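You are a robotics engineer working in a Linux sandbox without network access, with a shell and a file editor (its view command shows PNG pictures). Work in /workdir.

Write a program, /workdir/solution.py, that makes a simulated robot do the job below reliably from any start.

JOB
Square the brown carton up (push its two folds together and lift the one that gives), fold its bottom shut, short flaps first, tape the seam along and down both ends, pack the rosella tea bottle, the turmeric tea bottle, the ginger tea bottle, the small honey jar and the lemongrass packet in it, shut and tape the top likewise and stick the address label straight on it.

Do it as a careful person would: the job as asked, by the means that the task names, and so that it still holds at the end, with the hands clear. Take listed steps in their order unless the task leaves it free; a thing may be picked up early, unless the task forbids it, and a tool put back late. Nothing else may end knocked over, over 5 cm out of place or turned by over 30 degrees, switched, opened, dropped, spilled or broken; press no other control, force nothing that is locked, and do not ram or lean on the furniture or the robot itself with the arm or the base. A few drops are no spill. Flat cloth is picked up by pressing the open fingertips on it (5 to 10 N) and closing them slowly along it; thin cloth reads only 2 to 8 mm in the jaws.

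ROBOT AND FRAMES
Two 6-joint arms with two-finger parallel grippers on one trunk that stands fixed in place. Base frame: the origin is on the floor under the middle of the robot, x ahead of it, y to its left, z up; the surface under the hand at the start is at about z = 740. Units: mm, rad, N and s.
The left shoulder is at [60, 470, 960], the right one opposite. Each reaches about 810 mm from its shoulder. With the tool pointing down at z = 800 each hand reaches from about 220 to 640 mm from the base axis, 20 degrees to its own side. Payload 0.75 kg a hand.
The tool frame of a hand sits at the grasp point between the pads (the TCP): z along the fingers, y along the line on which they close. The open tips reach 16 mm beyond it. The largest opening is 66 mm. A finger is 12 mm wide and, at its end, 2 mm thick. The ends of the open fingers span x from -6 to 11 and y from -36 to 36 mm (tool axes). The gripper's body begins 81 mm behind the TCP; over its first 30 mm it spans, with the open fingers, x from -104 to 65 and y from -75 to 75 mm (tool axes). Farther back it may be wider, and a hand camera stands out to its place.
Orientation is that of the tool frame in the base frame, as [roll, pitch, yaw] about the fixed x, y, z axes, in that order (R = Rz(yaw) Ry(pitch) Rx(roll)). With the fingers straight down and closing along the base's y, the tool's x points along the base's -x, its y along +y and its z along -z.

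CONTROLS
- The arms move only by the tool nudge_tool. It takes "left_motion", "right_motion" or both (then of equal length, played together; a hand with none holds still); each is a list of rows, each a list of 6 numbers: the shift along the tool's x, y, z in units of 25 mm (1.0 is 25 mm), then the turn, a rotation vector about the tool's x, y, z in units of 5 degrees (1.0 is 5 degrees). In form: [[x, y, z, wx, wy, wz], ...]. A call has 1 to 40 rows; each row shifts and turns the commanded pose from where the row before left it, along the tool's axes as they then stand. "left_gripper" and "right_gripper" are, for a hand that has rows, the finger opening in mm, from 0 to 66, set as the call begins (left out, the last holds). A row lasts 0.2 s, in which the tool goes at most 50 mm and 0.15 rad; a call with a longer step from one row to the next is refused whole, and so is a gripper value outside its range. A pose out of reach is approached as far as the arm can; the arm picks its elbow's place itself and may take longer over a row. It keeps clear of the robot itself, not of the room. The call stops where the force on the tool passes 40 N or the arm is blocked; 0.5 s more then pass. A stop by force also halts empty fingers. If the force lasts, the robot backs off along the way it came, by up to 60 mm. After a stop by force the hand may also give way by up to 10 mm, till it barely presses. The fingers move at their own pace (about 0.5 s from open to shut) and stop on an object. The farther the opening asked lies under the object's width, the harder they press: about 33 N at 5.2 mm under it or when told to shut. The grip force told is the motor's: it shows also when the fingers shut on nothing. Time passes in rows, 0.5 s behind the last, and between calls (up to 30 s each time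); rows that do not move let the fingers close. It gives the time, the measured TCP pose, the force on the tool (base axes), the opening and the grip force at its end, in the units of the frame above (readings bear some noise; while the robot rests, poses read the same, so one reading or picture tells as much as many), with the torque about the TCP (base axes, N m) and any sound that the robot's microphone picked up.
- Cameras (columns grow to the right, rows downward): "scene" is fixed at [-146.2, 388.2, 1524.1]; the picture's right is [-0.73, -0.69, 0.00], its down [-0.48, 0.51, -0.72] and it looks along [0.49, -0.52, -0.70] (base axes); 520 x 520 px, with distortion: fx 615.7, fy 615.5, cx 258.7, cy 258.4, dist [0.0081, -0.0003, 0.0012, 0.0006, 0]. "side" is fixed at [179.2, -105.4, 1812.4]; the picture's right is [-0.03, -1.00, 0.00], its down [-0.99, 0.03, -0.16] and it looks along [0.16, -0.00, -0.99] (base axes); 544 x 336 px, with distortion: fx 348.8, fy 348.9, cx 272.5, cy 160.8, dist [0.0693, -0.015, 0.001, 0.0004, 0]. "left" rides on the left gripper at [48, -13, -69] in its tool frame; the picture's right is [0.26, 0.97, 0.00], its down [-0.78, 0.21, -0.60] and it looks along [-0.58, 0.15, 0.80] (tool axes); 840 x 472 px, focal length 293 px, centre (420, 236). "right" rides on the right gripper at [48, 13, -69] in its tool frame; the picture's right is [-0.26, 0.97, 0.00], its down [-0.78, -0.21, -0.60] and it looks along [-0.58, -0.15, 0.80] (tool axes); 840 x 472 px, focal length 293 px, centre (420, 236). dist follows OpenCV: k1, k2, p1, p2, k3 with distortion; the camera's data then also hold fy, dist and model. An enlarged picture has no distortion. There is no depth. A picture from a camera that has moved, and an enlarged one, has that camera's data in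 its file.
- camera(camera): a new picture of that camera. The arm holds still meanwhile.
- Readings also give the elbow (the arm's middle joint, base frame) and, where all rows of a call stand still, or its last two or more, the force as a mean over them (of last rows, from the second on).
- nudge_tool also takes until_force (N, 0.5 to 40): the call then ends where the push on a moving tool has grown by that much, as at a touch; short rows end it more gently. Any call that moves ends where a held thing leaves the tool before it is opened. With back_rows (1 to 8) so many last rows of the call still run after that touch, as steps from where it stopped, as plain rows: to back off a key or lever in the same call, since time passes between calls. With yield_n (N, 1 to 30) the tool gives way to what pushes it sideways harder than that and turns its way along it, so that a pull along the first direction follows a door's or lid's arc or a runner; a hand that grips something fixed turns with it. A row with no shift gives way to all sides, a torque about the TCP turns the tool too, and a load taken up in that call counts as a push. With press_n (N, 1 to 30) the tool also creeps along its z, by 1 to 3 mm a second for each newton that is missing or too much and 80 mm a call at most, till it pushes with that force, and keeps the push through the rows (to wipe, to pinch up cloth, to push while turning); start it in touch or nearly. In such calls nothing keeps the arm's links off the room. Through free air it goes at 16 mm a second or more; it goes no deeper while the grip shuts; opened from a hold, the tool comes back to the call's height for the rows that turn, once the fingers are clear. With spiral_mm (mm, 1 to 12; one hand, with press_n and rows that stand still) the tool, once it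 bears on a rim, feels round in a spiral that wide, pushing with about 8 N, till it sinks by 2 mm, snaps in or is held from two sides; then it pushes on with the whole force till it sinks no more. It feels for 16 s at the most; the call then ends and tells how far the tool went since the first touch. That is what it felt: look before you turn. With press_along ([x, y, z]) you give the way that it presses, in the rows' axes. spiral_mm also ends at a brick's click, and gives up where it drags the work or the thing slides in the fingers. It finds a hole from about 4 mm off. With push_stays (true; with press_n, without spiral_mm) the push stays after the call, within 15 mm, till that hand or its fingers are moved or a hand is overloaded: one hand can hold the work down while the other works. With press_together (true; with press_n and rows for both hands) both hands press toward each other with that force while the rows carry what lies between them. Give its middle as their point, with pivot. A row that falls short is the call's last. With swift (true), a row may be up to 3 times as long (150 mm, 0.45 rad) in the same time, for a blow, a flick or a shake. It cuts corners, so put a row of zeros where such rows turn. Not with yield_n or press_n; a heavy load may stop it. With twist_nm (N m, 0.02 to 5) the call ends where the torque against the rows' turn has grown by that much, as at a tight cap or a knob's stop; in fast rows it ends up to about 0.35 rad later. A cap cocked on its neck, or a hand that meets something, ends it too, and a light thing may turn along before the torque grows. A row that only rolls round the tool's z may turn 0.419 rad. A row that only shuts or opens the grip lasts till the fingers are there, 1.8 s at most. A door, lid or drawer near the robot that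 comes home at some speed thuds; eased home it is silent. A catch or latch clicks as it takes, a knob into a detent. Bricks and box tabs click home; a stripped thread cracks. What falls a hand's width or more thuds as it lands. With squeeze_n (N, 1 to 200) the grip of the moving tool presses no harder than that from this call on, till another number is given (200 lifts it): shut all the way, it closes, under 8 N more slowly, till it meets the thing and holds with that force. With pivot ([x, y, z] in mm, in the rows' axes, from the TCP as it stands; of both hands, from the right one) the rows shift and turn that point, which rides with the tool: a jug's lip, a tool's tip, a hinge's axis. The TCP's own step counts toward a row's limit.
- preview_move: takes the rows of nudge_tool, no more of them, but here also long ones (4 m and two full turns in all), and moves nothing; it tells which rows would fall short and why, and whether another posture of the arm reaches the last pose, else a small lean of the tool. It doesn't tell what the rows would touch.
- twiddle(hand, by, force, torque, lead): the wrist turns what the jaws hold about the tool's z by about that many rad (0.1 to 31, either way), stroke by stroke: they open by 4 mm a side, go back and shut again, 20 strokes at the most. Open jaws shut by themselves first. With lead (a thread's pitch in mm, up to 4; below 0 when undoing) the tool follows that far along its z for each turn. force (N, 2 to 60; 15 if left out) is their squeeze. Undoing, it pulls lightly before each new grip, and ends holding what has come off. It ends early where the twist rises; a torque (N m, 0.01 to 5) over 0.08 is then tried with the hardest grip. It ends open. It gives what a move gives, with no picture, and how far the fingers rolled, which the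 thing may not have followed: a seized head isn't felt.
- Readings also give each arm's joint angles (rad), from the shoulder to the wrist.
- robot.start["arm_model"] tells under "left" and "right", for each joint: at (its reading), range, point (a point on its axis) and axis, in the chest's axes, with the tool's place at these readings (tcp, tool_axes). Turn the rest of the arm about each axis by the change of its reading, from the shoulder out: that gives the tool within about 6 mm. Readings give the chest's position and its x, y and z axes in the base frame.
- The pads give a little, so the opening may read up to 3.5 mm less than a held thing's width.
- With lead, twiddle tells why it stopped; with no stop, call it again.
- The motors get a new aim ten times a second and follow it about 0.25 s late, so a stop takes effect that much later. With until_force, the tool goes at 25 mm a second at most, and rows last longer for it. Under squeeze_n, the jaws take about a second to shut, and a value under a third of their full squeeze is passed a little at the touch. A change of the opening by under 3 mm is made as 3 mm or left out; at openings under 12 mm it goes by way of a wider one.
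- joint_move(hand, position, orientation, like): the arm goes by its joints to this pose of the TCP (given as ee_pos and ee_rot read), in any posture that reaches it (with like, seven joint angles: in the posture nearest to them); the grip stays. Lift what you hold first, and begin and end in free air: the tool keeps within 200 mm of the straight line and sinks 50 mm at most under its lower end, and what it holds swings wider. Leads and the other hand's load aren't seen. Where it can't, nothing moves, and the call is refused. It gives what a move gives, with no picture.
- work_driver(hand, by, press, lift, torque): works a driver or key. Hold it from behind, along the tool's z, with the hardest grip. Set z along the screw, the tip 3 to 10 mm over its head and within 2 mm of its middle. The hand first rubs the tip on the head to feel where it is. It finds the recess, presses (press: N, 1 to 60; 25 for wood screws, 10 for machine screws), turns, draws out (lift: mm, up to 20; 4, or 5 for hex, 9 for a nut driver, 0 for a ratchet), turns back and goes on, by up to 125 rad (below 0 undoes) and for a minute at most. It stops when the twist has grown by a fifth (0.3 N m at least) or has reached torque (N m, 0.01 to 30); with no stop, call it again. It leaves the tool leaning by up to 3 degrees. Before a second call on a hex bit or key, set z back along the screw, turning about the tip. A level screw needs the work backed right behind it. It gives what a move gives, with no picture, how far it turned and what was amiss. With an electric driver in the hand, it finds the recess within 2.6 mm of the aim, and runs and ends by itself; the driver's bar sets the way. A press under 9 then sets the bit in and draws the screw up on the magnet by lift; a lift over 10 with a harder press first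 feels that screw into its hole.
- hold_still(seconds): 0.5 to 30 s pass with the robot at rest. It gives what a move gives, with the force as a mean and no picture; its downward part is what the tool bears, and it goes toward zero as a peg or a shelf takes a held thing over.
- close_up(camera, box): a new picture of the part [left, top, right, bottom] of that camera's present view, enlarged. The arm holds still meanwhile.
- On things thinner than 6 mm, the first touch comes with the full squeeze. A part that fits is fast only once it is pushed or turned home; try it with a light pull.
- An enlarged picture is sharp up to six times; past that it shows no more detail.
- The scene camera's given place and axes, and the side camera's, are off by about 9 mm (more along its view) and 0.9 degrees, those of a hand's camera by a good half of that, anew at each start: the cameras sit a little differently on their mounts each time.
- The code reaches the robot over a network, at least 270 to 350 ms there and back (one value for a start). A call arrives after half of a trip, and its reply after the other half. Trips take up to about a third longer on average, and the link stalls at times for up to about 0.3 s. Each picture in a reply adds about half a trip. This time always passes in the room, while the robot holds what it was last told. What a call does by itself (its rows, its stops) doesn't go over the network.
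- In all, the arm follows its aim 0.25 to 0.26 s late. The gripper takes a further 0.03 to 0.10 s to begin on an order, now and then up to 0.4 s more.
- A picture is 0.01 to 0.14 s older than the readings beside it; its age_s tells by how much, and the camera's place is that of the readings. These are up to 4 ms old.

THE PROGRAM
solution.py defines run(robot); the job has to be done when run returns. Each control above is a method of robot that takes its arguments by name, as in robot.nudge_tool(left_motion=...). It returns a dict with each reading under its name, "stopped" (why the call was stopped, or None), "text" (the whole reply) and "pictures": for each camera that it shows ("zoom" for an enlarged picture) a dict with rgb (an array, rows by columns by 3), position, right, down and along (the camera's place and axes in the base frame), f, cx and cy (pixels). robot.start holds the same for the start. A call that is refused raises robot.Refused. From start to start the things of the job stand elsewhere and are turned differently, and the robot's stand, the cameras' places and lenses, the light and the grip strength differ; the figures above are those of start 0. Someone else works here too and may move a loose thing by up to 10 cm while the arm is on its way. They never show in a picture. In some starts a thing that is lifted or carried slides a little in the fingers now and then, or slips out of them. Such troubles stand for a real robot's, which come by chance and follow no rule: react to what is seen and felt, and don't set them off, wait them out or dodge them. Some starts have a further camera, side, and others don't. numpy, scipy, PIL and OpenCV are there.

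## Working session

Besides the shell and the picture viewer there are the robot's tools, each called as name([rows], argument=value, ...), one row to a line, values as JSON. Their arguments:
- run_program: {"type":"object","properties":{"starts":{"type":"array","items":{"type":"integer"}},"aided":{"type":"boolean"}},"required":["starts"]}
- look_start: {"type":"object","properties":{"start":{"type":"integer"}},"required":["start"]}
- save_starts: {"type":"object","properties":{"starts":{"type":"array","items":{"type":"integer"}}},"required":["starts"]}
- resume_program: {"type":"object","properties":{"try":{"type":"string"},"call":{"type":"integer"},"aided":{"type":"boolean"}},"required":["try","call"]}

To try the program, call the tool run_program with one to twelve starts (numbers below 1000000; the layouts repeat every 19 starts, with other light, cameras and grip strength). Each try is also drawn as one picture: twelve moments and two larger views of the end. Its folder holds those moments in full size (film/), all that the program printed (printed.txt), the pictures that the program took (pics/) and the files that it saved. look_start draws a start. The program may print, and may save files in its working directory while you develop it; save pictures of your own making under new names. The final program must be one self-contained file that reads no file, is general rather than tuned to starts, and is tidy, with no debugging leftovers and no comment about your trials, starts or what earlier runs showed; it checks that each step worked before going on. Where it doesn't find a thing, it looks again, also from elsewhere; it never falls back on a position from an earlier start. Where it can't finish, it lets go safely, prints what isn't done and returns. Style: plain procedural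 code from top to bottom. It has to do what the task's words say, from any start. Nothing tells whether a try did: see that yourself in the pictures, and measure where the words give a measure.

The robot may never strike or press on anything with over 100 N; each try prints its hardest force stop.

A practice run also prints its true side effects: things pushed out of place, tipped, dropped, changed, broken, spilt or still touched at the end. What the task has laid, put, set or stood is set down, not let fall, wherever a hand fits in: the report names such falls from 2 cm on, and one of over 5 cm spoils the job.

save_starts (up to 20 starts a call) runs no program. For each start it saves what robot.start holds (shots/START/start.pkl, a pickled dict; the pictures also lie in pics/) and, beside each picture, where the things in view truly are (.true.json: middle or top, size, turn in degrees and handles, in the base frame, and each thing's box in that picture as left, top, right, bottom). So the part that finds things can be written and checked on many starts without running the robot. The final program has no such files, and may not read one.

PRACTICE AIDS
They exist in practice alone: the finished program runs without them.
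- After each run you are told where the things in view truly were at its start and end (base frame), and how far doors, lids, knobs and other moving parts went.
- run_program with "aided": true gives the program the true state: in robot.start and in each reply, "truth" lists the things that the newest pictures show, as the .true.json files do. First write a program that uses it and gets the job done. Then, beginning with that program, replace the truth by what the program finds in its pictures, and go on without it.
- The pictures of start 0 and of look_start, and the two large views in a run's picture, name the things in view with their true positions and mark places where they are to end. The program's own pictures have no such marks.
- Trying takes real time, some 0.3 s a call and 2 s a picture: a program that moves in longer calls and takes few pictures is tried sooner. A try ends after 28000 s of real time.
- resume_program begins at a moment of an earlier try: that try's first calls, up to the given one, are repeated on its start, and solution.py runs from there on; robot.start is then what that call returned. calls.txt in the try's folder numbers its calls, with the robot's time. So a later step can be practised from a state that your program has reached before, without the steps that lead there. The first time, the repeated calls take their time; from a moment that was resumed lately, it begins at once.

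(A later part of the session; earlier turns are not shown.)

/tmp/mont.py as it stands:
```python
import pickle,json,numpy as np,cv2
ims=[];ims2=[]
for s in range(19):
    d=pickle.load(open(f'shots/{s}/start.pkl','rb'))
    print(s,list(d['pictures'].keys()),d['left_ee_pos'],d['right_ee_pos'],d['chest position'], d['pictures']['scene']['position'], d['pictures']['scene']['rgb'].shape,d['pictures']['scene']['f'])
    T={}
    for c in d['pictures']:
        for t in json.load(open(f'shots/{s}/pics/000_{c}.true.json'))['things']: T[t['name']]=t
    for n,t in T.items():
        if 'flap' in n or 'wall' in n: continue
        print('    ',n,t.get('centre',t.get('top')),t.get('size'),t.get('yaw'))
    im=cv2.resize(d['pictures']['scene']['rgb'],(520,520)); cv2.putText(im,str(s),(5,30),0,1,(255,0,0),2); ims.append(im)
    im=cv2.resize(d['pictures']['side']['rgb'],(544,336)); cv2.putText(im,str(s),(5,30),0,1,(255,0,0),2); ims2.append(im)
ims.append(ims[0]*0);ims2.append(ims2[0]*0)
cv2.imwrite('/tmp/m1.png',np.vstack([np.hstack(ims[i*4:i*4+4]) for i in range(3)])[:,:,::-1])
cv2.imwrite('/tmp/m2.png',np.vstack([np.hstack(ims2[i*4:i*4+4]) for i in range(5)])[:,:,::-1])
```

View /workdir/runs/109_start131/film.png

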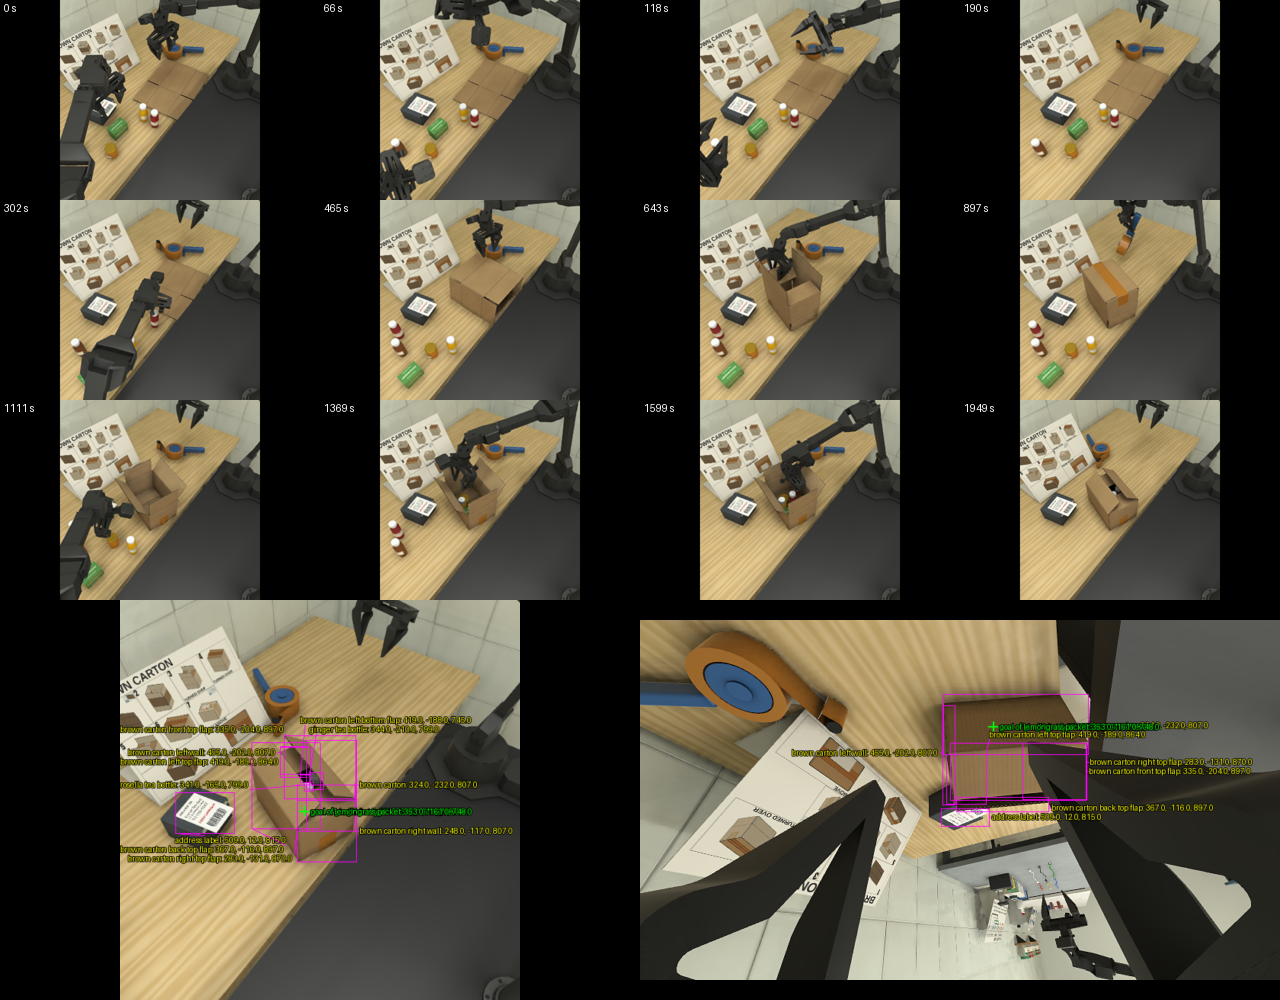

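```bash
cd /workdir/dev; cat s4.py; grep -n "def find_gun" -B32 -A28 find.py
```

```text
NOSE, ROLLER, HANDLE = np.array([153.5, -17, -29]), np.array([141.5, -50.5, 0]), np.array([-58, -17, -6])
SWIVEL = 40
GUN_STAND = pose([375, -490, TABLE + 29], Rz(rad(12)))


def on_gun(K, rise=0, turn=math.pi):
    """The hand's pose on the gun that lay in frame K and is raised about its nose; at first it swivels in the jaws."""
    return K @ pose(NOSE + Ry(rad(rise)) @ (G["handle"] - NOSE), Ry(rad(max(0, rise - SWIVEL))) @ down(turn))


def over_seam(B, y, z, pitch, x=0):
    """The hand's pose that brings the gun's roller to a point of the rim's frame."""
    return B @ pose([x, y, z], Rx(-rad(pitch)) @ np.column_stack([-Z, -Y, -X])) @ pose(-ROLLER) @ G["in gun"]


def bear_gun(D):
    """Note the hand's pose in the frame of the gun that it carries."""
    G["in gun"], G["handle"] = D, np.array([D[0, 3], *HANDLE[1:]])
    G["point"]["right"], G["load"]["right"] = at(inv(D), ROLLER), (4.5, at(inv(D), [20, 0, 0]))


def holds_gun():
    return 17 < gap("right") < 30


def slide_path(K, goal, turn):
    return [on_gun(blend(K, goal, t), 2, turn) for t in np.linspace(0, 1, 9)]


def hoist_path():
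    """From the reared gun to the gun that hangs beside the carton, the long way round, which unwinds the wrist."""
    B = G["carton"]["B"]
    first, last = raised(on_gun(GUN_STAND, 64), 30), over_seam(B, -175, 0, 0, -260)
    turn = math.pi + heading_of(B) - heading_of(GUN_STAND)
    return [pose(blend(first, last, t)[:3, 3], Rz(turn * t) @ on_gun(GUN_STAND, 64 + 26 * t)[:3, :3]) for t in np.linspace(0, 1, 9)]


def look_for_gun():
    rest("right")
    G["gun"] = sought(find_gun, "tape gun", [picture("right")] + views_of(G["gun"][:3, 3], 280, ()))


def clamp_gun(T):
    mv("right", T, step=6)
    rel("right", [0, 0, 0], grip=0, rest=5, squeeze_n=200)
    st("gun gripped", ["right"])  #D
    if not 17 < gap("right") < 38:
        raise Trouble("the tape gun is not in the jaws")
    G["gun taken"] = True


def grip_gun(turn):
    """Close on the lying gun's handle after a last look at it."""
    K = G["gun"]
    go("right", raised(on_gun(K, 0, turn), 75), 60)
    offset = settle("right", raised(on_gun(K, 0, turn), 45), (1, 1, 0), 1.5)
    view, points = picture("right"), grid(*(K[:2, 3:] + [-220, 220]), TABLE + 36, 2)
    score, seen = places(chart([view], "blue", points), points, [((-88, -17), (64, 10), 0)], [heading_of(K)])[0]
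    note("handle", round(score, 2), at(inv(K), seen[:3, 3])[:2]); keep("hover", [view])  #D
    if score < 0.3 or (np.abs(at(inv(K), seen[:3, 3])[:2]) > [22, 9]).any():
        raise Trouble("the tape gun is not where it was")
    clamp_gun(shifted(on_gun(K, 0, turn), offset))


def leave_gun():
    G["load"]["right"], G["point"]["right"], G["handle"] = None, np.zeros(3), HANDLE
    set_grip("right", 60)
    withdraw("right")


def gauge_gun():
    """Measure how the gun hangs in the jaws."""
    K = tool("right") @ inv(G["in gun"])
    views = views_of(K[:3, 3], 200, ["right"])
    keep("gauge", views)  #D

    def hanging(x):
        return K @ pose(G["handle"] + [x[1], 0, x[2]], Ry(rad(x[0])) @ Rz(rad(x[3]))) @ pose(-G["handle"])

    for spans in ((10, 10, 6, 4), (20, 25, 8, 6)):
        x, score = fit(views, lambda x: [at(hanging(x), part) for part in GUN], spans, dark=True)
        note("gauge", x, round(score, 2)); audit_gun(hanging(x))  #D
        if holds_gun() and score > 0.37:
            return bear_gun(inv(hanging(x)) @ tool("right"))
    raise Trouble("the tape gun does not hang right in the jaws")


def slide_to_stand():
    """Slide the lying gun to where the arm can swing it, and keep hold of it."""
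    if room_for("right", slide_path(G["gun"], GUN_STAND, math.pi), 22, []) < 0:
        grip_gun(0)
        mv("right", slide_path(G["gun"], GUN_STAND, 0) + [on_gun(GUN_STAND, 0, 0)], step=8, turn=0.05)
        leave_gun()
        G["gun"] = GUN_STAND
    grip_gun(math.pi)
    mv("right", slide_path(G["gun"], GUN_STAND, math.pi), step=8, turn=0.05)
    G["gun"] = GUN_STAND


def slide_home():
    """Slide the gun from its stand to where it lay, turned as nearly like that as the arm can."""
    home = G["gun home"]
    for share in np.linspace(0, 1, 11):
        end = pose(home[:3, 3], blend(home, GUN_STAND, share)[:3, :3])
        if room_for("right", slide_path(GUN_STAND, end, math.pi), 22, []) > 0:
            G["gun"] = end
            return mv("right", slide_path(GUN_STAND, end, math.pi) + [on_gun(end)], step=8, turn=0.05)


def take_gun():
    """Rear the gun up on its stand and lift it."""
    G["handle"], G["gun taken"], home = HANDLE, False, G.setdefault("gun home", G["gun"])
    if np.linalg.norm((home - G["gun"])[:3, 3]) > 35:
        G["gun home"] = G["gun"]
    slide_to_stand()
    mv("right", [on_gun(GUN_STAND, rise) for rise in (10, 20, 30, 40, 50, 62)], step=12)
    if not holds_gun():
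        raise Trouble("the tape gun slipped from the jaws")
    bear_gun(pose(HANDLE, Ry(-rad(SWIVEL)) @ down(math.pi)))
    del G["room"]["gun"]
    mv("right", hoist_path(), step=18)


def put_gun_back():
    """Stand the gun on its nose, lay it down and slide it to where it lay."""
    mv("right", hoist_path()[::-1], step=18)
    mv("right", on_gun(GUN_STAND, 62), step=5)
    G["load"]["right"], G["point"]["right"] = None, np.zeros(3)
    mv("right", [on_gun(GUN_STAND, rise) for rise in (50, 40, 30, 20, 10, 2)], step=10)
    slide_home()


def by_butt(K, turn, leans, drag):
    """The hand's poses that rear a lying gun by the end of its handle, its nose dragging, till it hangs."""
    nose = pose([*at(K, NOSE)[:2], TABLE + 22], Rz(heading_of(K)))
    stages = np.linspace([0, 0, leans[0]], [72, drag, leans[1]], 9)
    return [nose @ pose(Ry(rad(rise)) @ X * -263 - X * back, Ry(rad(lean)) @ down(turn)) for rise, back, lean in stages]


def seize_gun(plans):
    """Of plans (cost, room, path) for a fallen gun, take the best and close the hand at the start of its path, which is returned."""
    def room(plan):
        return min(plan[1], room_for("right", plan[2], 60, obstacles("gun", "table")), 2 * room_for("right", plan[2][:1], 60, G["room"]["gun"][:-1]))

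    best = max(plans, key=lambda plan: min(room(plan), 25) - plan[0])
    note("plan", round(best[0], 1), round(room(best)))  #D
    if room(best) < 0:
        raise Trouble("the tape gun lies where the hand cannot take it")
    T = best[2][0]
    go("right", T @ pose(-70 * Z), 60)
    clamp_gun(shifted(T, settle("right", T @ pose(-45 * Z), (1, 1, 0), 1.5)))
    return best[2]


def right_gun():
    """Hang a fallen gun from the end of its handle and lay it on its stand, right side up."""
    K, plans, load = G["gun"], [], np.array([[0, 0, 160, 32], [0, 0, 240, 15.0]])
    for turn, lean, drag, rounds in itertools.product((0, math.pi), (0, -20, 20, -35, 35), (25, 110, 190), (0, -1, 1)):
        first, last = heading_of(K) + turn, turn + math.pi * (K[2, 2] < 0)
        rising, sinking = by_butt(K, turn, (lean, 0), drag), by_butt(GUN_STAND, last, (8, -40), -25)[::-1]
        swivel = wrapped(heading_of(GUN_STAND) + last - first) + 2 * math.pi * rounds
        across = [pose(blend(rising[-1], sinking[0], t)[:3, 3] + 45 * Z, down(first + swivel * t)) for t in np.linspace(0, 1, 12)]
        path = rising + across + [raised(sinking[0], 45), *sinking[:-1], raised(sinking[-1], 10)]
        plans.append((abs(lean) / 5 + abs(swivel) + drag / 100, room_for("right", across, 22, obstacles("gun", "table"), load), path))
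    path = seize_gun(plans)
    G["load"]["right"] = (4.5, np.zeros(3))
    mv("right", path[:-9], step=12)
    spy_gun("across")  #D
    G["load"]["right"], G["gun"] = None, GUN_STAND
    mv("right", path[-9:], step=10)
    spy_gun("laid")  #D


def tip_gun_over():
    """Take a gun that stands on edge by its handle and tip it onto its plate."""
    K, plans = G["gun"], []
    (x, y, z), side = at(K, [-80, -17, 0]), -np.sign(K[2, 1])
    edge = pose([x, y, TABLE], Rz(heading_of(K)))
    for turn, lean in itertools.product((0, math.pi), (0, -20, 20, -35, 35)):
        hand = pose([0, 20 * side, z + 6 - TABLE], Ry(rad(lean)) @ down(turn))
        plans.append((abs(lean) / 5, 25, [edge @ pose([0, -20 * side, tilt / 10], Rx(rad(tilt * side))) @ hand for tilt in (0, 14, 28, 42)]))
    mv("right", seize_gun(plans), step=6, turn=0.06)
    spy_gun("tipped")  #D


def tidy_gun():
    """See that the gun lies where it was taken from; bring it back if it has fallen elsewhere."""
    for _ in range(6):
        leave_gun()
        look_for_gun()
        K, home = G["gun"], G["gun home"]
        if not G["gun taken"] or (np.linalg.norm((K - home)[:3, 3]) < 35 and turn_between(K, home) < rad(28)):
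            return
        try:
            room = room_for("right", slide_path(K, GUN_STAND, math.pi), 60, G["room"]["carton"])
            if room > 0 and turn_between(K, GUN_STAND) < rad(45):
                slide_to_stand()
                slide_home()
            elif abs(K[2, 2]) > 0.5:
                right_gun()
            else:
                tip_gun_over()
        except Trouble as why:
            report(why)
    raise Trouble("the tape gun cannot be put back")


def astride(z):
    """The left hand, open, with a fingertip on each long flap."""
    T = G["carton"]["B"] @ tip_at([0, 30, z], down(rad(-102), rad(50)))
    return leant(T, T[:3, 1])


def beside_seam(z):
    return leant(G["carton"]["B"] @ tip_at([52, -10, z], down(rad(-160), rad(42))))


def hold_shut(hand_at, opening, heights):
    """Press the left hand's fingertips down on the long flaps."""
    for z, push in heights:
        mv("left", hand_at(z), push=[0, 0, -push], grip=opening, step=10 if z > 25 else 5, rest=2 * (z < 5))
    st("hold", ["left"]); cs()  #D
    if not -9 < (tool("left") - hand_at(0))[2, 3] < 14:
        raise Trouble("the flaps are not held shut")


def roller():
    """Where the gun's roller is, along the seam and over the rim."""
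    return at(inv(G["carton"]["B"]) @ tool("right"), G["point"]["right"])[1:]


def roll(stations, push=(0, 0), step=5, **options):
    """Roll the gun through stations (y, z, pitch) while the left hand holds the carton against it; returns what was heard."""
    B = G["carton"]["B"]
    pushes = {"right": B[:3, :3] @ [0, *push], "left": B[:3, :3] @ [0, max(0, -0.6 * push[0]), -15]}
    move(G["aim"]["left"], [over_seam(B, *s) for s in stations], step, push=pushes, **options)
    heard = str(G["now"].get("heard"))
    audit_roller(stations[-1], push, heard)  #D
    if not holds_gun() or np.abs(roller() - stations[-1][:2]).max() > max(27, 3.4 * abs(push[0])):
        raise Trouble("the tape gun does not follow the carton")
    return heard


def tape_end(side, heights, pitch):
    """Roll the gun along an end wall through these heights; press harder where no tape is heard to unwind, and start afresh where it sticks."""
    def set_on(z):
        roll([(135 * side, z, pitch), (124 * side, z, pitch)], step=4)

    set_on(heights[0])
    push = 8
    for z in heights:
        while "rip" not in roll([(124 * side, z, pitch)], (-push * side, 0), rest=2) and push < 11:
            push += 1.5
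            if abs(roller()[1] - z) > 19:
                set_on(z)


def tape_top(stations):
    """Roll along the seam; downward the arm is stiff, so the aim follows the height at which the roller is found."""
    for y in stations:
        if roller()[1] < -2:
            raise Trouble("the tape gun is not on the flaps")
        roll([(y, roller()[1], 0)], (1, -8), rest=1)


def first_pitch():
    """How far the gun's nose can be turned toward the far end before the hand nears the board or the end of its reach."""
    B, butt = G["carton"]["B"], carried(inv(G["in gun"]), np.array([[-143, -17, 0, 20.0]]))
    for pitch in (-24, -21, -18, -15):
        if room_for("right", [over_seam(B, -138, z, pitch) for z in (-51, 8)], 22, G["room"]["board"], butt) > 12:
            return pitch
    return -12


def lay_tape():
    """One strip up the far end, along the seam and down the near end, where the blade cuts it."""
    B, pitch = G["carton"]["B"], first_pitch()
    go("left", astride(80), 66)
    hold_shut(astride, 66, ((60, 0), (40, 2), (20, 8), (4, 13), (2, 16)))
    mv("right", [over_seam(B, -152, -30, -5, -110), over_seam(B, -146, -51, pitch + 5)], step=18)
    gauge_gun()
    tape_end(-1, (-51, -29, -7), pitch)
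    roll([(-130, -5, pitch), (-132, 8, pitch), (-128, 22, pitch / 2), (-118, 34, 0)], step=4)
    gauge_gun()
    roll([(-105, 28, 0), (-101, 13, 0)], step=3)
    tape_top((-101, -101, -80, -48))
    rel("left", [0, 0, 0], rest=2)
    rel("left", [0, 20, 35], step=10)
    hold_shut(beside_seam, 0, ((30, 0), (2, 0), (2, 12)))
    tape_top((-10, 30, 70, 100, 116))
    pitch = next((p for p in (60, 56, 52) if room_for("right", [over_seam(B, 143, 20, p)], 22, []) > 0), 48)
    heights = np.array([-15, -33, -53]) - 5 * bool(G["packed"])
    roll([(130, 24, 5), (138, 18, pitch)], turn=0.06)
    gauge_gun()
    roll([(140, 0, pitch)])
    tape_end(1, heights, pitch)
    for pitch in (48, 40, 33, 26):
        if "snap" in roll([(124, heights[-1], pitch)], (-6.5, 0), turn=0.03):
            return
    raise Trouble("the blade does not cut the tape")


def leave_seam():
    """Take the gun off the carton, from wherever it is, and then the left hand."""
    B, (y, z) = G["carton"]["B"], roller()
    pitch = deg(math.atan2(*-(inv(B) @ G["aim"]["right"] @ inv(G["in gun"]))[1:3, 0]))
    out = y + 30 * np.sign(y) * (z < 5)
    try:
        if np.abs(G["aim"]["right"] - hoist_path()[-1]).max() > 1:
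            mv("right", over_seam(B, out, z + 8, pitch), step=6)
            mv("right", [over_seam(B, out, 40, max(0, min(pitch, 30))), over_seam(B, min(out, -60), 50, 0, -220), hoist_path()[-1]], step=18)
    finally:
        rel("left", [0, 0, 0], rest=2)
        rel("left", [0, 30, 60], step=10)
        rest("left")


def tape_shares(views):
    """On how much of the seam and of both ends tape is seen, by its colour against the card beside it."""
    B, slope, xs = G["carton"]["B"], math.tan(rad(G["carton"]["shear"])), (-50, -12, 12, 50)
    faces = [(Z, [[(x, y, 3) for x in xs] for y in range(-100, 101, 10)])]
    faces += [(side * Y, [[(x, side * 113.5 + x * slope, z) for x in xs] for z in (-14, -22, -30, -38)]) for side in (-1, 1)]
    shares = []
    for normal, cells in faces:
        points, seen = at(B, cells), False
        for view in views:
            if unit(view["T"][:3, 3] - points.mean((0, 1))) @ B[:3, :3] @ normal > 0.2:
                c = sampled(view, cv2.blur(tint(view), (3, 3)), points)[..., 1:]
                tape, card = c[:, 1:3], c[:, [0, 3]]
                seen = seen | ((tape - card < [-0.08, -0.12]).all(-1) & (np.abs(card + [0.05, 0]) < [0.12, 0.22]).all(-1))
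        shares.append(np.mean(np.atleast_2d(seen).any(1)))
    note("taped", np.round(shares, 2).tolist())  #D
    return shares


def tape_seam():
    """Tape the folded flaps, put the gun back and see that the tape lies as it should."""
    for _ in range(5):
        try:
            take_gun()
            try:
                gauge_gun()
                lay_tape()
            except Trouble as why:
                report(why)
            leave_seam()
            if holds_gun():
                gauge_gun()
                put_gun_back()
        except Trouble as why:
            report(why)
            if holds_gun() and tool("right")[2, 3] > TABLE + 60:
                put_gun_back()
        tidy_gun()
        place_carton(flaps=[70, 70, 90, 90])
        views = look_at_carton(15, 30, out=160)
        if min(tape_shares(views)) > 0.9:
            return place_carton(flaps=[90, 90, 90, 90])
    raise Trouble("the tape does not hold")
52-    shade = chart(views, "shade", points)
53-    shade[~on_table(points, 5)] = np.median(shade)
54-    shapes, found = [((0, -75), (140, 185), 0), ((103, -40), (36, 2), 1), ((-103, -40), (36, 2), 1)], []
55-    for _, rough in places(np.minimum(shade, 0.45), points, shapes[:1], np.radians(np.arange(-70, 71, 2)), 3):
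56-        near = np.linalg.norm(points - rough[:3, 3], axis=-1) < 30
57-        _, F = places(shade, points, shapes, heading_of(rough) + np.radians(np.arange(-5, 5.1)), allowed=near)[0]
58-        found.append(refined(views, F, SLOTS, (15, 8, 4), panels=lambda x: [PLATFORM]))
59-    F, edges = max(found, key=lambda f: f[1])
60-    note("flat", [round(f[1], 2) for f in found], show_frame(F))  #D
61-    if edges < 0.57:
62-        return None
63-    lay_flat(F)
64-    return F
65-
66-
67-def lay_flat(F):
68-    G["flat"], G["room"]["flat"] = F, [solid(F, (-141, 141), (-260, 110), (0, 12))]
69-
70-
71-def overturned_guns(views):
72-    """Frames of a gun that lies on its wrong side or stands on either edge, and how well their outlines agree with the views."""
73-    points = grid(WHOLE[0], (-800, -150), TABLE + 30, 2.5)
74-    _, handle = places(chart(views, "blue", points), points, [((0, 0), (57, 14), 0)], np.radians(np.arange(0, 180, 2)))[0]
75-    found = []
76-    for (height, pitch, over), turn in itertools.product(((27, -3.3, 180), (49.5, -18.7, -90), (45.5, -6.7, 90)), (0, 180)):
77-        R = Ry(rad(pitch)) @ Rx(rad(over))
78-        K = nudged(handle, [0, 0, turn]) @ pose([*R[:2] @ [92, 17, 0], height], R)
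79-        found.append(refined(views, K, [GUN[0], *GUN[2:], GUN_PLATE], (14, 14, 12), (-92, -17, 0), dark=True))
80-    note("overturned", [round(float(f[1]), 2) for f in found], max(found, key=lambda f: f[1])[0][:3, 3])  #D
81-    return found
82-
83-
84:def find_gun(views):
85-    """The lying gun's frame: at its middle, x from the handle to the nose, z toward the open side of the roll."""
86-    points = grid(WHOLE[0], (-800, -150), TABLE + 50, 2.5)
87-    shapes = [((36, 8.5), (0, 0), 36), ((-88, -17), (64, 11), 0)]
88-    score, K = places(chart(views, "blue", points), points, shapes, np.radians(np.arange(0, 360, 2)))[0]
89-    K, edges = refined(views, raised(K, 29), GUN, (6, 6, 11), (36, 8.5, 0), dark=True)
90-    if score < 0.45 or edges < 0.6:
91-        K, edges = max([(K, edges)] + overturned_guns(views), key=lambda f: f[1])
92-    note("gun", round(score, 2), round(edges, 2), K[:3, 3], round(deg(heading_of(K))), (lambda t: t and (t["centre"], t["yaw"], t["tilt"]))(truth("tape gun", 4)))  #D
93-    if score < 0.45 and edges < 0.47:
94-        return None
95-    G["room"]["gun"] = [solid(K, (36, 36), (8.5, 8.5), (-29, 0), 40), solid(K, (-6, 78), (-34, 51), (-29, 29)), solid(K, (-18, 90), (-8, 25), (-29, 29)),
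96-                        solid(K, (20, 52), (-46, 63), (-29, 29)), solid(K, (60, 154), (-63, -15), (-29, 29)), solid(K, (-153, 0), (-29, -5), (-29, 16))]
97-    return K
98-
99-
100-def find_label(views):
101-    """The frame of the label on its feeder: at its middle, x from its free end into the feeder."""
102-    points = grid(WHOLE[0], (-250, 480), TABLE + 75, 2.5)
103-    white = chart(views, "white", points) * on_table(points)
104-    score, L = places(white, points, [((0, 0), (57, 38), 0)], np.radians(np.arange(-80, 81, 2)))[0]
105-    L, _ = refined(views, shifted(L, [0, 0, 75]), [LABEL], (5, 5, 3), dark=True)
106-    note("label", round(score, 2), round(_, 2), show_frame(L))  #D
107-    if score < 0.5:
108-        return None
109-    G["room"]["feeder"] = [solid(L, (-33, 85), (-60, 60), (-75, 0))]
110-    G["room"]["label"] = [solid(L, (-53, 0), (-35, 35), (-2, 0))]
111-    return L
112-
```

View /tmp/v1.png

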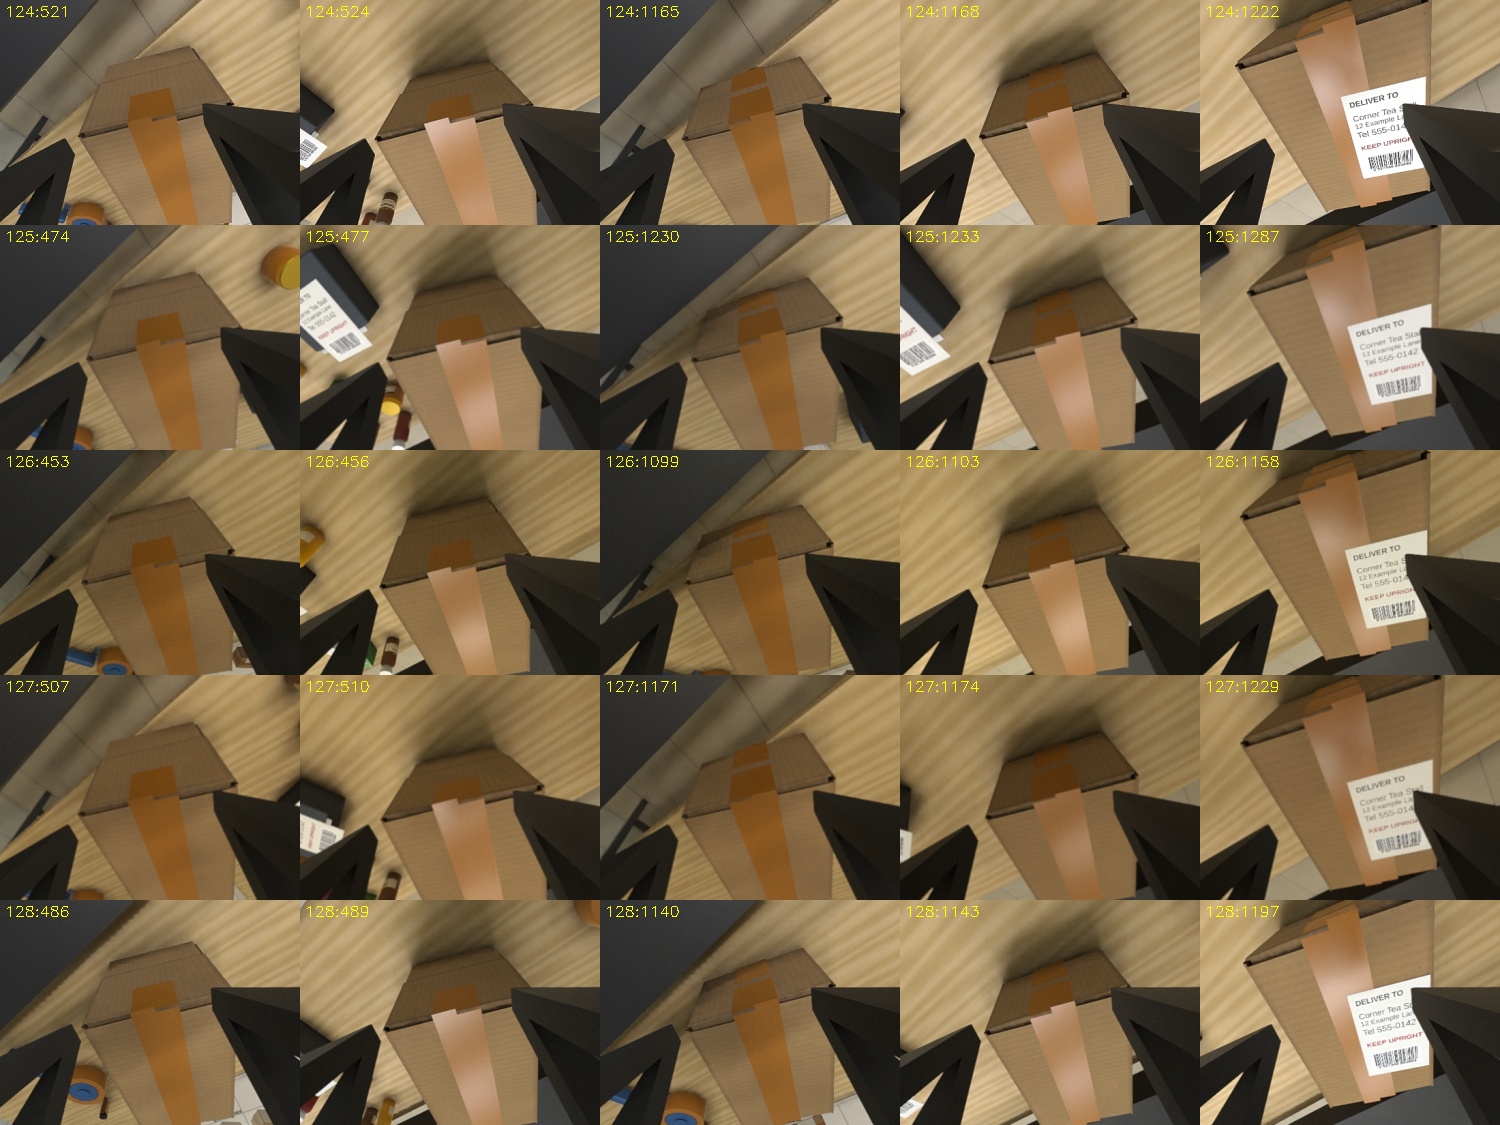

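View /tmp/v2.png

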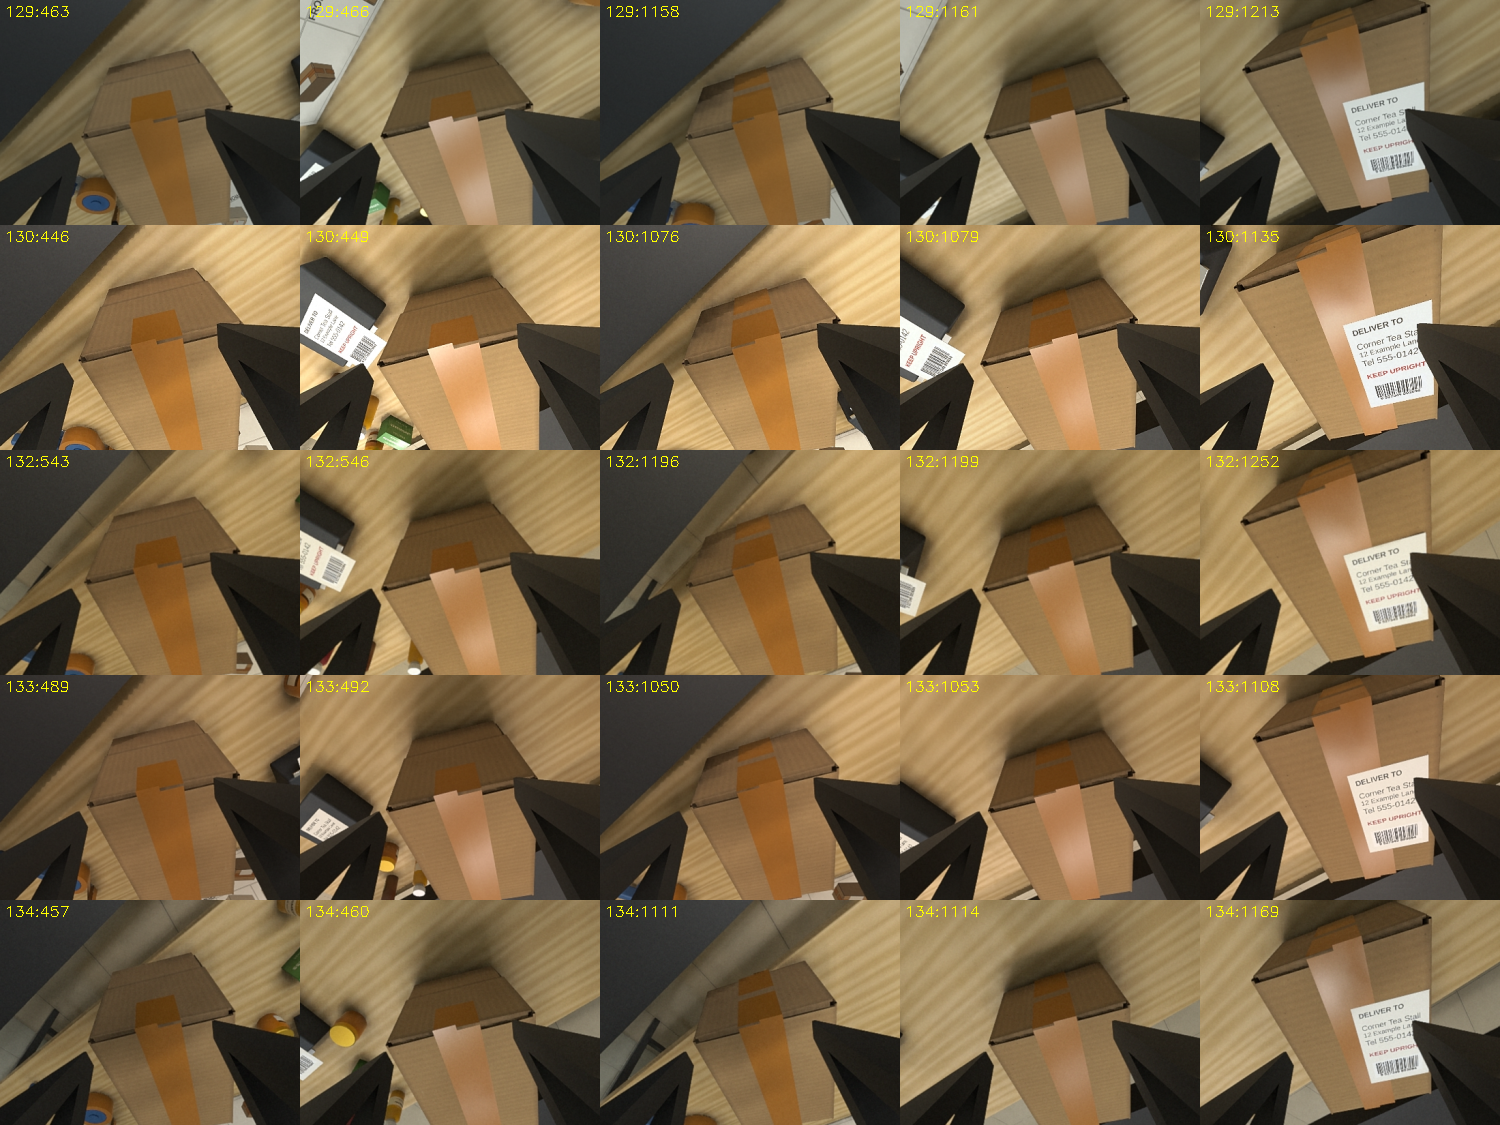

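View /tmp/v3.png

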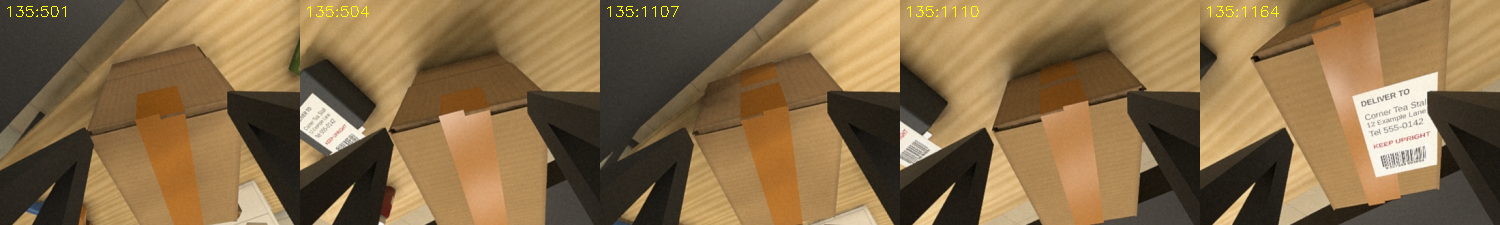

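```bash
cd /workdir/dev; cat mkres.py; cat build.sh; cat pc.py; grep -n "left the tool" ../runs/109_start131/calls.txt | cut -c1-300; tail -75 ../runs/109_start131/calls.txt | head -32 | cut -c1-150; for s in 127 132 135; do grep -n -i "stopped\|force" ../runs/109_start$s/calls.txt | cut -c1-300 | head -3; done
```

```text
#!/usr/bin/env python3
"""mkres.py run start call -> res.py holding the program's state after that call of that try"""
import sys,pickle,base64,glob,zlib
run,start,n=map(int,sys.argv[1:4])
d=glob.glob(f'/workdir/runs/{run:03d}_start{start}')[0]
R=pickle.load(open(d+'/rec.pkl','rb'))
total=len(open(d+'/calls.txt').read().strip().splitlines())
i=next(k for k,r in enumerate(R) if r['n']==n)
print(d,'calls',total,'last n',R[-1]['n'],R[i]['name'],'-> resume at call',n+total-R[-1]['n'])
assert 'G' in R[i], [r['n'] for r in R[max(0,i-5):i+6] if 'G' in r]
now=next((r['reply'] for r in R[i::-1] if 'left_ee_pos' in r['reply']),None)
tr={t['name']:dict(t,n=r['n']) for r in R[:i+1] for t in r['reply'].get('truth',[])}
open('/workdir/dev/res.py','w').write(f'''
def begin(robot):
    import base64,zlib
    g,now,tr=pickle.loads(zlib.decompress(base64.b64decode({base64.b64encode(zlib.compress(pickle.dumps((R[i]['G'],now,tr))))!r})))
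    G.update(g); G["robot"]=robot; G["last"]=robot.start; G["now"]=robot.start if "left_ee_pos" in robot.start else now
    TRUTH.update(tr); G["n"]={n+total-R[-1]['n']}
''')
#!/bin/sh
# usage: build.sh [res.py] exp.py  -> solution.py (dev build)
cd /workdir/dev; cat lib.py cam.py cal.py see.py room.py find.py s[0-9].py dbg.py "$@" tail.py > ../solution.py; python3 -m py_compile ../solution.py
#!/usr/bin/env python3
"""pc.py run start picnumbers.. -> call numbers"""
import sys,glob,os
d=glob.glob(f'/workdir/runs/{int(sys.argv[1]):03d}_start{sys.argv[2]}')[0]
ns=[l.split()[:2] for l in open(d+'/calls.txt') if 'camera' in l or 'close_up' in l]
fs=sorted(int(os.path.basename(f).split('_')[0]) for f in glob.glob(d+'/pics/*.png'))
m=dict(zip(fs[::-1],ns[::-1])); print([(p,m.get(int(p))) for p in sys.argv[3:]])
948 1814.3 s joint_move
949 1816.1 s nudge_tool
950 1816.5 s camera
951 1819.1 s nudge_tool
952 1821.4 s nudge_tool
953 1827.2 s nudge_tool
954 1832.7 s nudge_tool
955 1841.6 s nudge_tool
956 1842.8 s nudge_tool
957 1843.2 s close_up
958 1843.7 s close_up
959 1844.2 s camera
960 1846.5 s joint_move
961 1848.5 s joint_move
962 1849.8 s nudge_tool
963 1851.3 s nudge_tool
964 1852.9 s nudge_tool
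965 1855.0 s nudge_tool
966 1856.4 s nudge_tool
967 1859.0 s nudge_tool
968 1865.5 s nudge_tool
969 1870.4 s nudge_tool
970 1871.8 s nudge_tool
971 1874.1 s nudge_tool
972 1875.8 s joint_move
973 1877.9 s joint_move
974 1879.4 s joint_move
975 1881.1 s nudge_tool
976 1883.3 s nudge_tool
977 1885.0 s nudge_tool
978 1886.7 s joint_move
979 1887.0 s camera
```

```bash
cd /workdir/dev; cat mont.py; ls ../runs/109_start131/pics/*.png | sed 's/.*\///' | sort -n | tail -26 | tr '\n' ' '; cat e60.py; head -3 ../runs/104_start113/calls.txt; wc -l ../runs/104_start113/calls.txt
```

```text
#!/usr/bin/env python3
"""mont.py [-c cols] [-w width] [-r run] names... -> /tmp/a.png ; name[:l,t,r,b]"""
import sys,glob,cv2,numpy as np,argparse,os
ap=argparse.ArgumentParser(); ap.add_argument('-c',type=int,default=3); ap.add_argument('-w',type=int,default=500); ap.add_argument('-r',default=None); ap.add_argument('-s',default=None); ap.add_argument('-o',default='/tmp/a.png'); ap.add_argument('n',nargs='*')
a=ap.parse_args()
runs=sorted(glob.glob('/workdir/runs/*'),key=lambda p:int(os.path.basename(p).split('_')[0]))
num=lambda r:int(os.path.basename(r).split('_')[0])
n0=num(runs[-1]) if a.r is None else int(a.r)
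ds=[r for r in runs if num(r)==n0 and (a.s is None or r.endswith('start'+a.s))]; d=ds
ims=[]
for n in a.n or ['*']:
    n,_,box=n.partition(':')
    for f in sorted(glob.glob(n) if n.startswith('/') else sum((glob.glob(f'{d}/{n}.png') for d in ds),[])):
        if f.endswith('film.png') and n=='*': continue
        im=cv2.imread(f)
        if box:
            l,t,r,b=map(int,box.split(',')); im=im[t:b,l:r]
        im=cv2.resize(im,(a.w,round(im.shape[0]*a.w/im.shape[1])),interpolation=cv2.INTER_AREA if im.shape[1]>a.w else cv2.INTER_CUBIC)
        cv2.putText(im,(f.split('start')[-1].split('/')[0]+' ' if len(ds)>1 else '')+os.path.basename(f)[:-4],(4,18),0,.6,(255,255,0),2); ims.append(im)
rows=[]
for i in range(0,len(ims),a.c):
    r=ims[i:i+a.c]; h=max(x.shape[0] for x in r)
    r=[np.pad(x,((0,h-x.shape[0]),(0,0),(0,0))) for x in r]+[np.zeros((h,a.w,3),np.uint8)]*(min(a.c,len(ims))-len(r))
    rows.append(np.hstack(r))
cv2.imwrite(a.o,np.vstack(rows)); print(d,len(ims))
1002_right.png 1005_right.png 1006_zoom.png 1007_zoom.png 1012_right.png 1019_zoom.png 1020_zoom.png 1021_right.png 1042_right.png 1043_zoom.png 1044_zoom.png 1049_right.png 1050_zoom.png 1051_zoom.png 1056_right.png 1057_zoom.png 1058_zoom.png 1063_right.png 1064_zoom.png 1065_zoom.png 1070_right.png 1071_zoom.png 1072_zoom.png 1077_right.png 1078_zoom.png 1079_zoom.png G["until"]=0
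1 1.4 s joint_move
2 3.0 s joint_move
3 4.4 s joint_move
83 ../runs/104_start113/calls.txt
```

```bash
cd /workdir/dev; ./mont.py -r 109 -s 131 -c 3 -w 480 pics/1019_zoom pics/1020_zoom pics/1021_right pics/1043_zoom pics/1044_zoom pics/1042_right
```

```text
['/workdir/runs/109_start131'] 6
```

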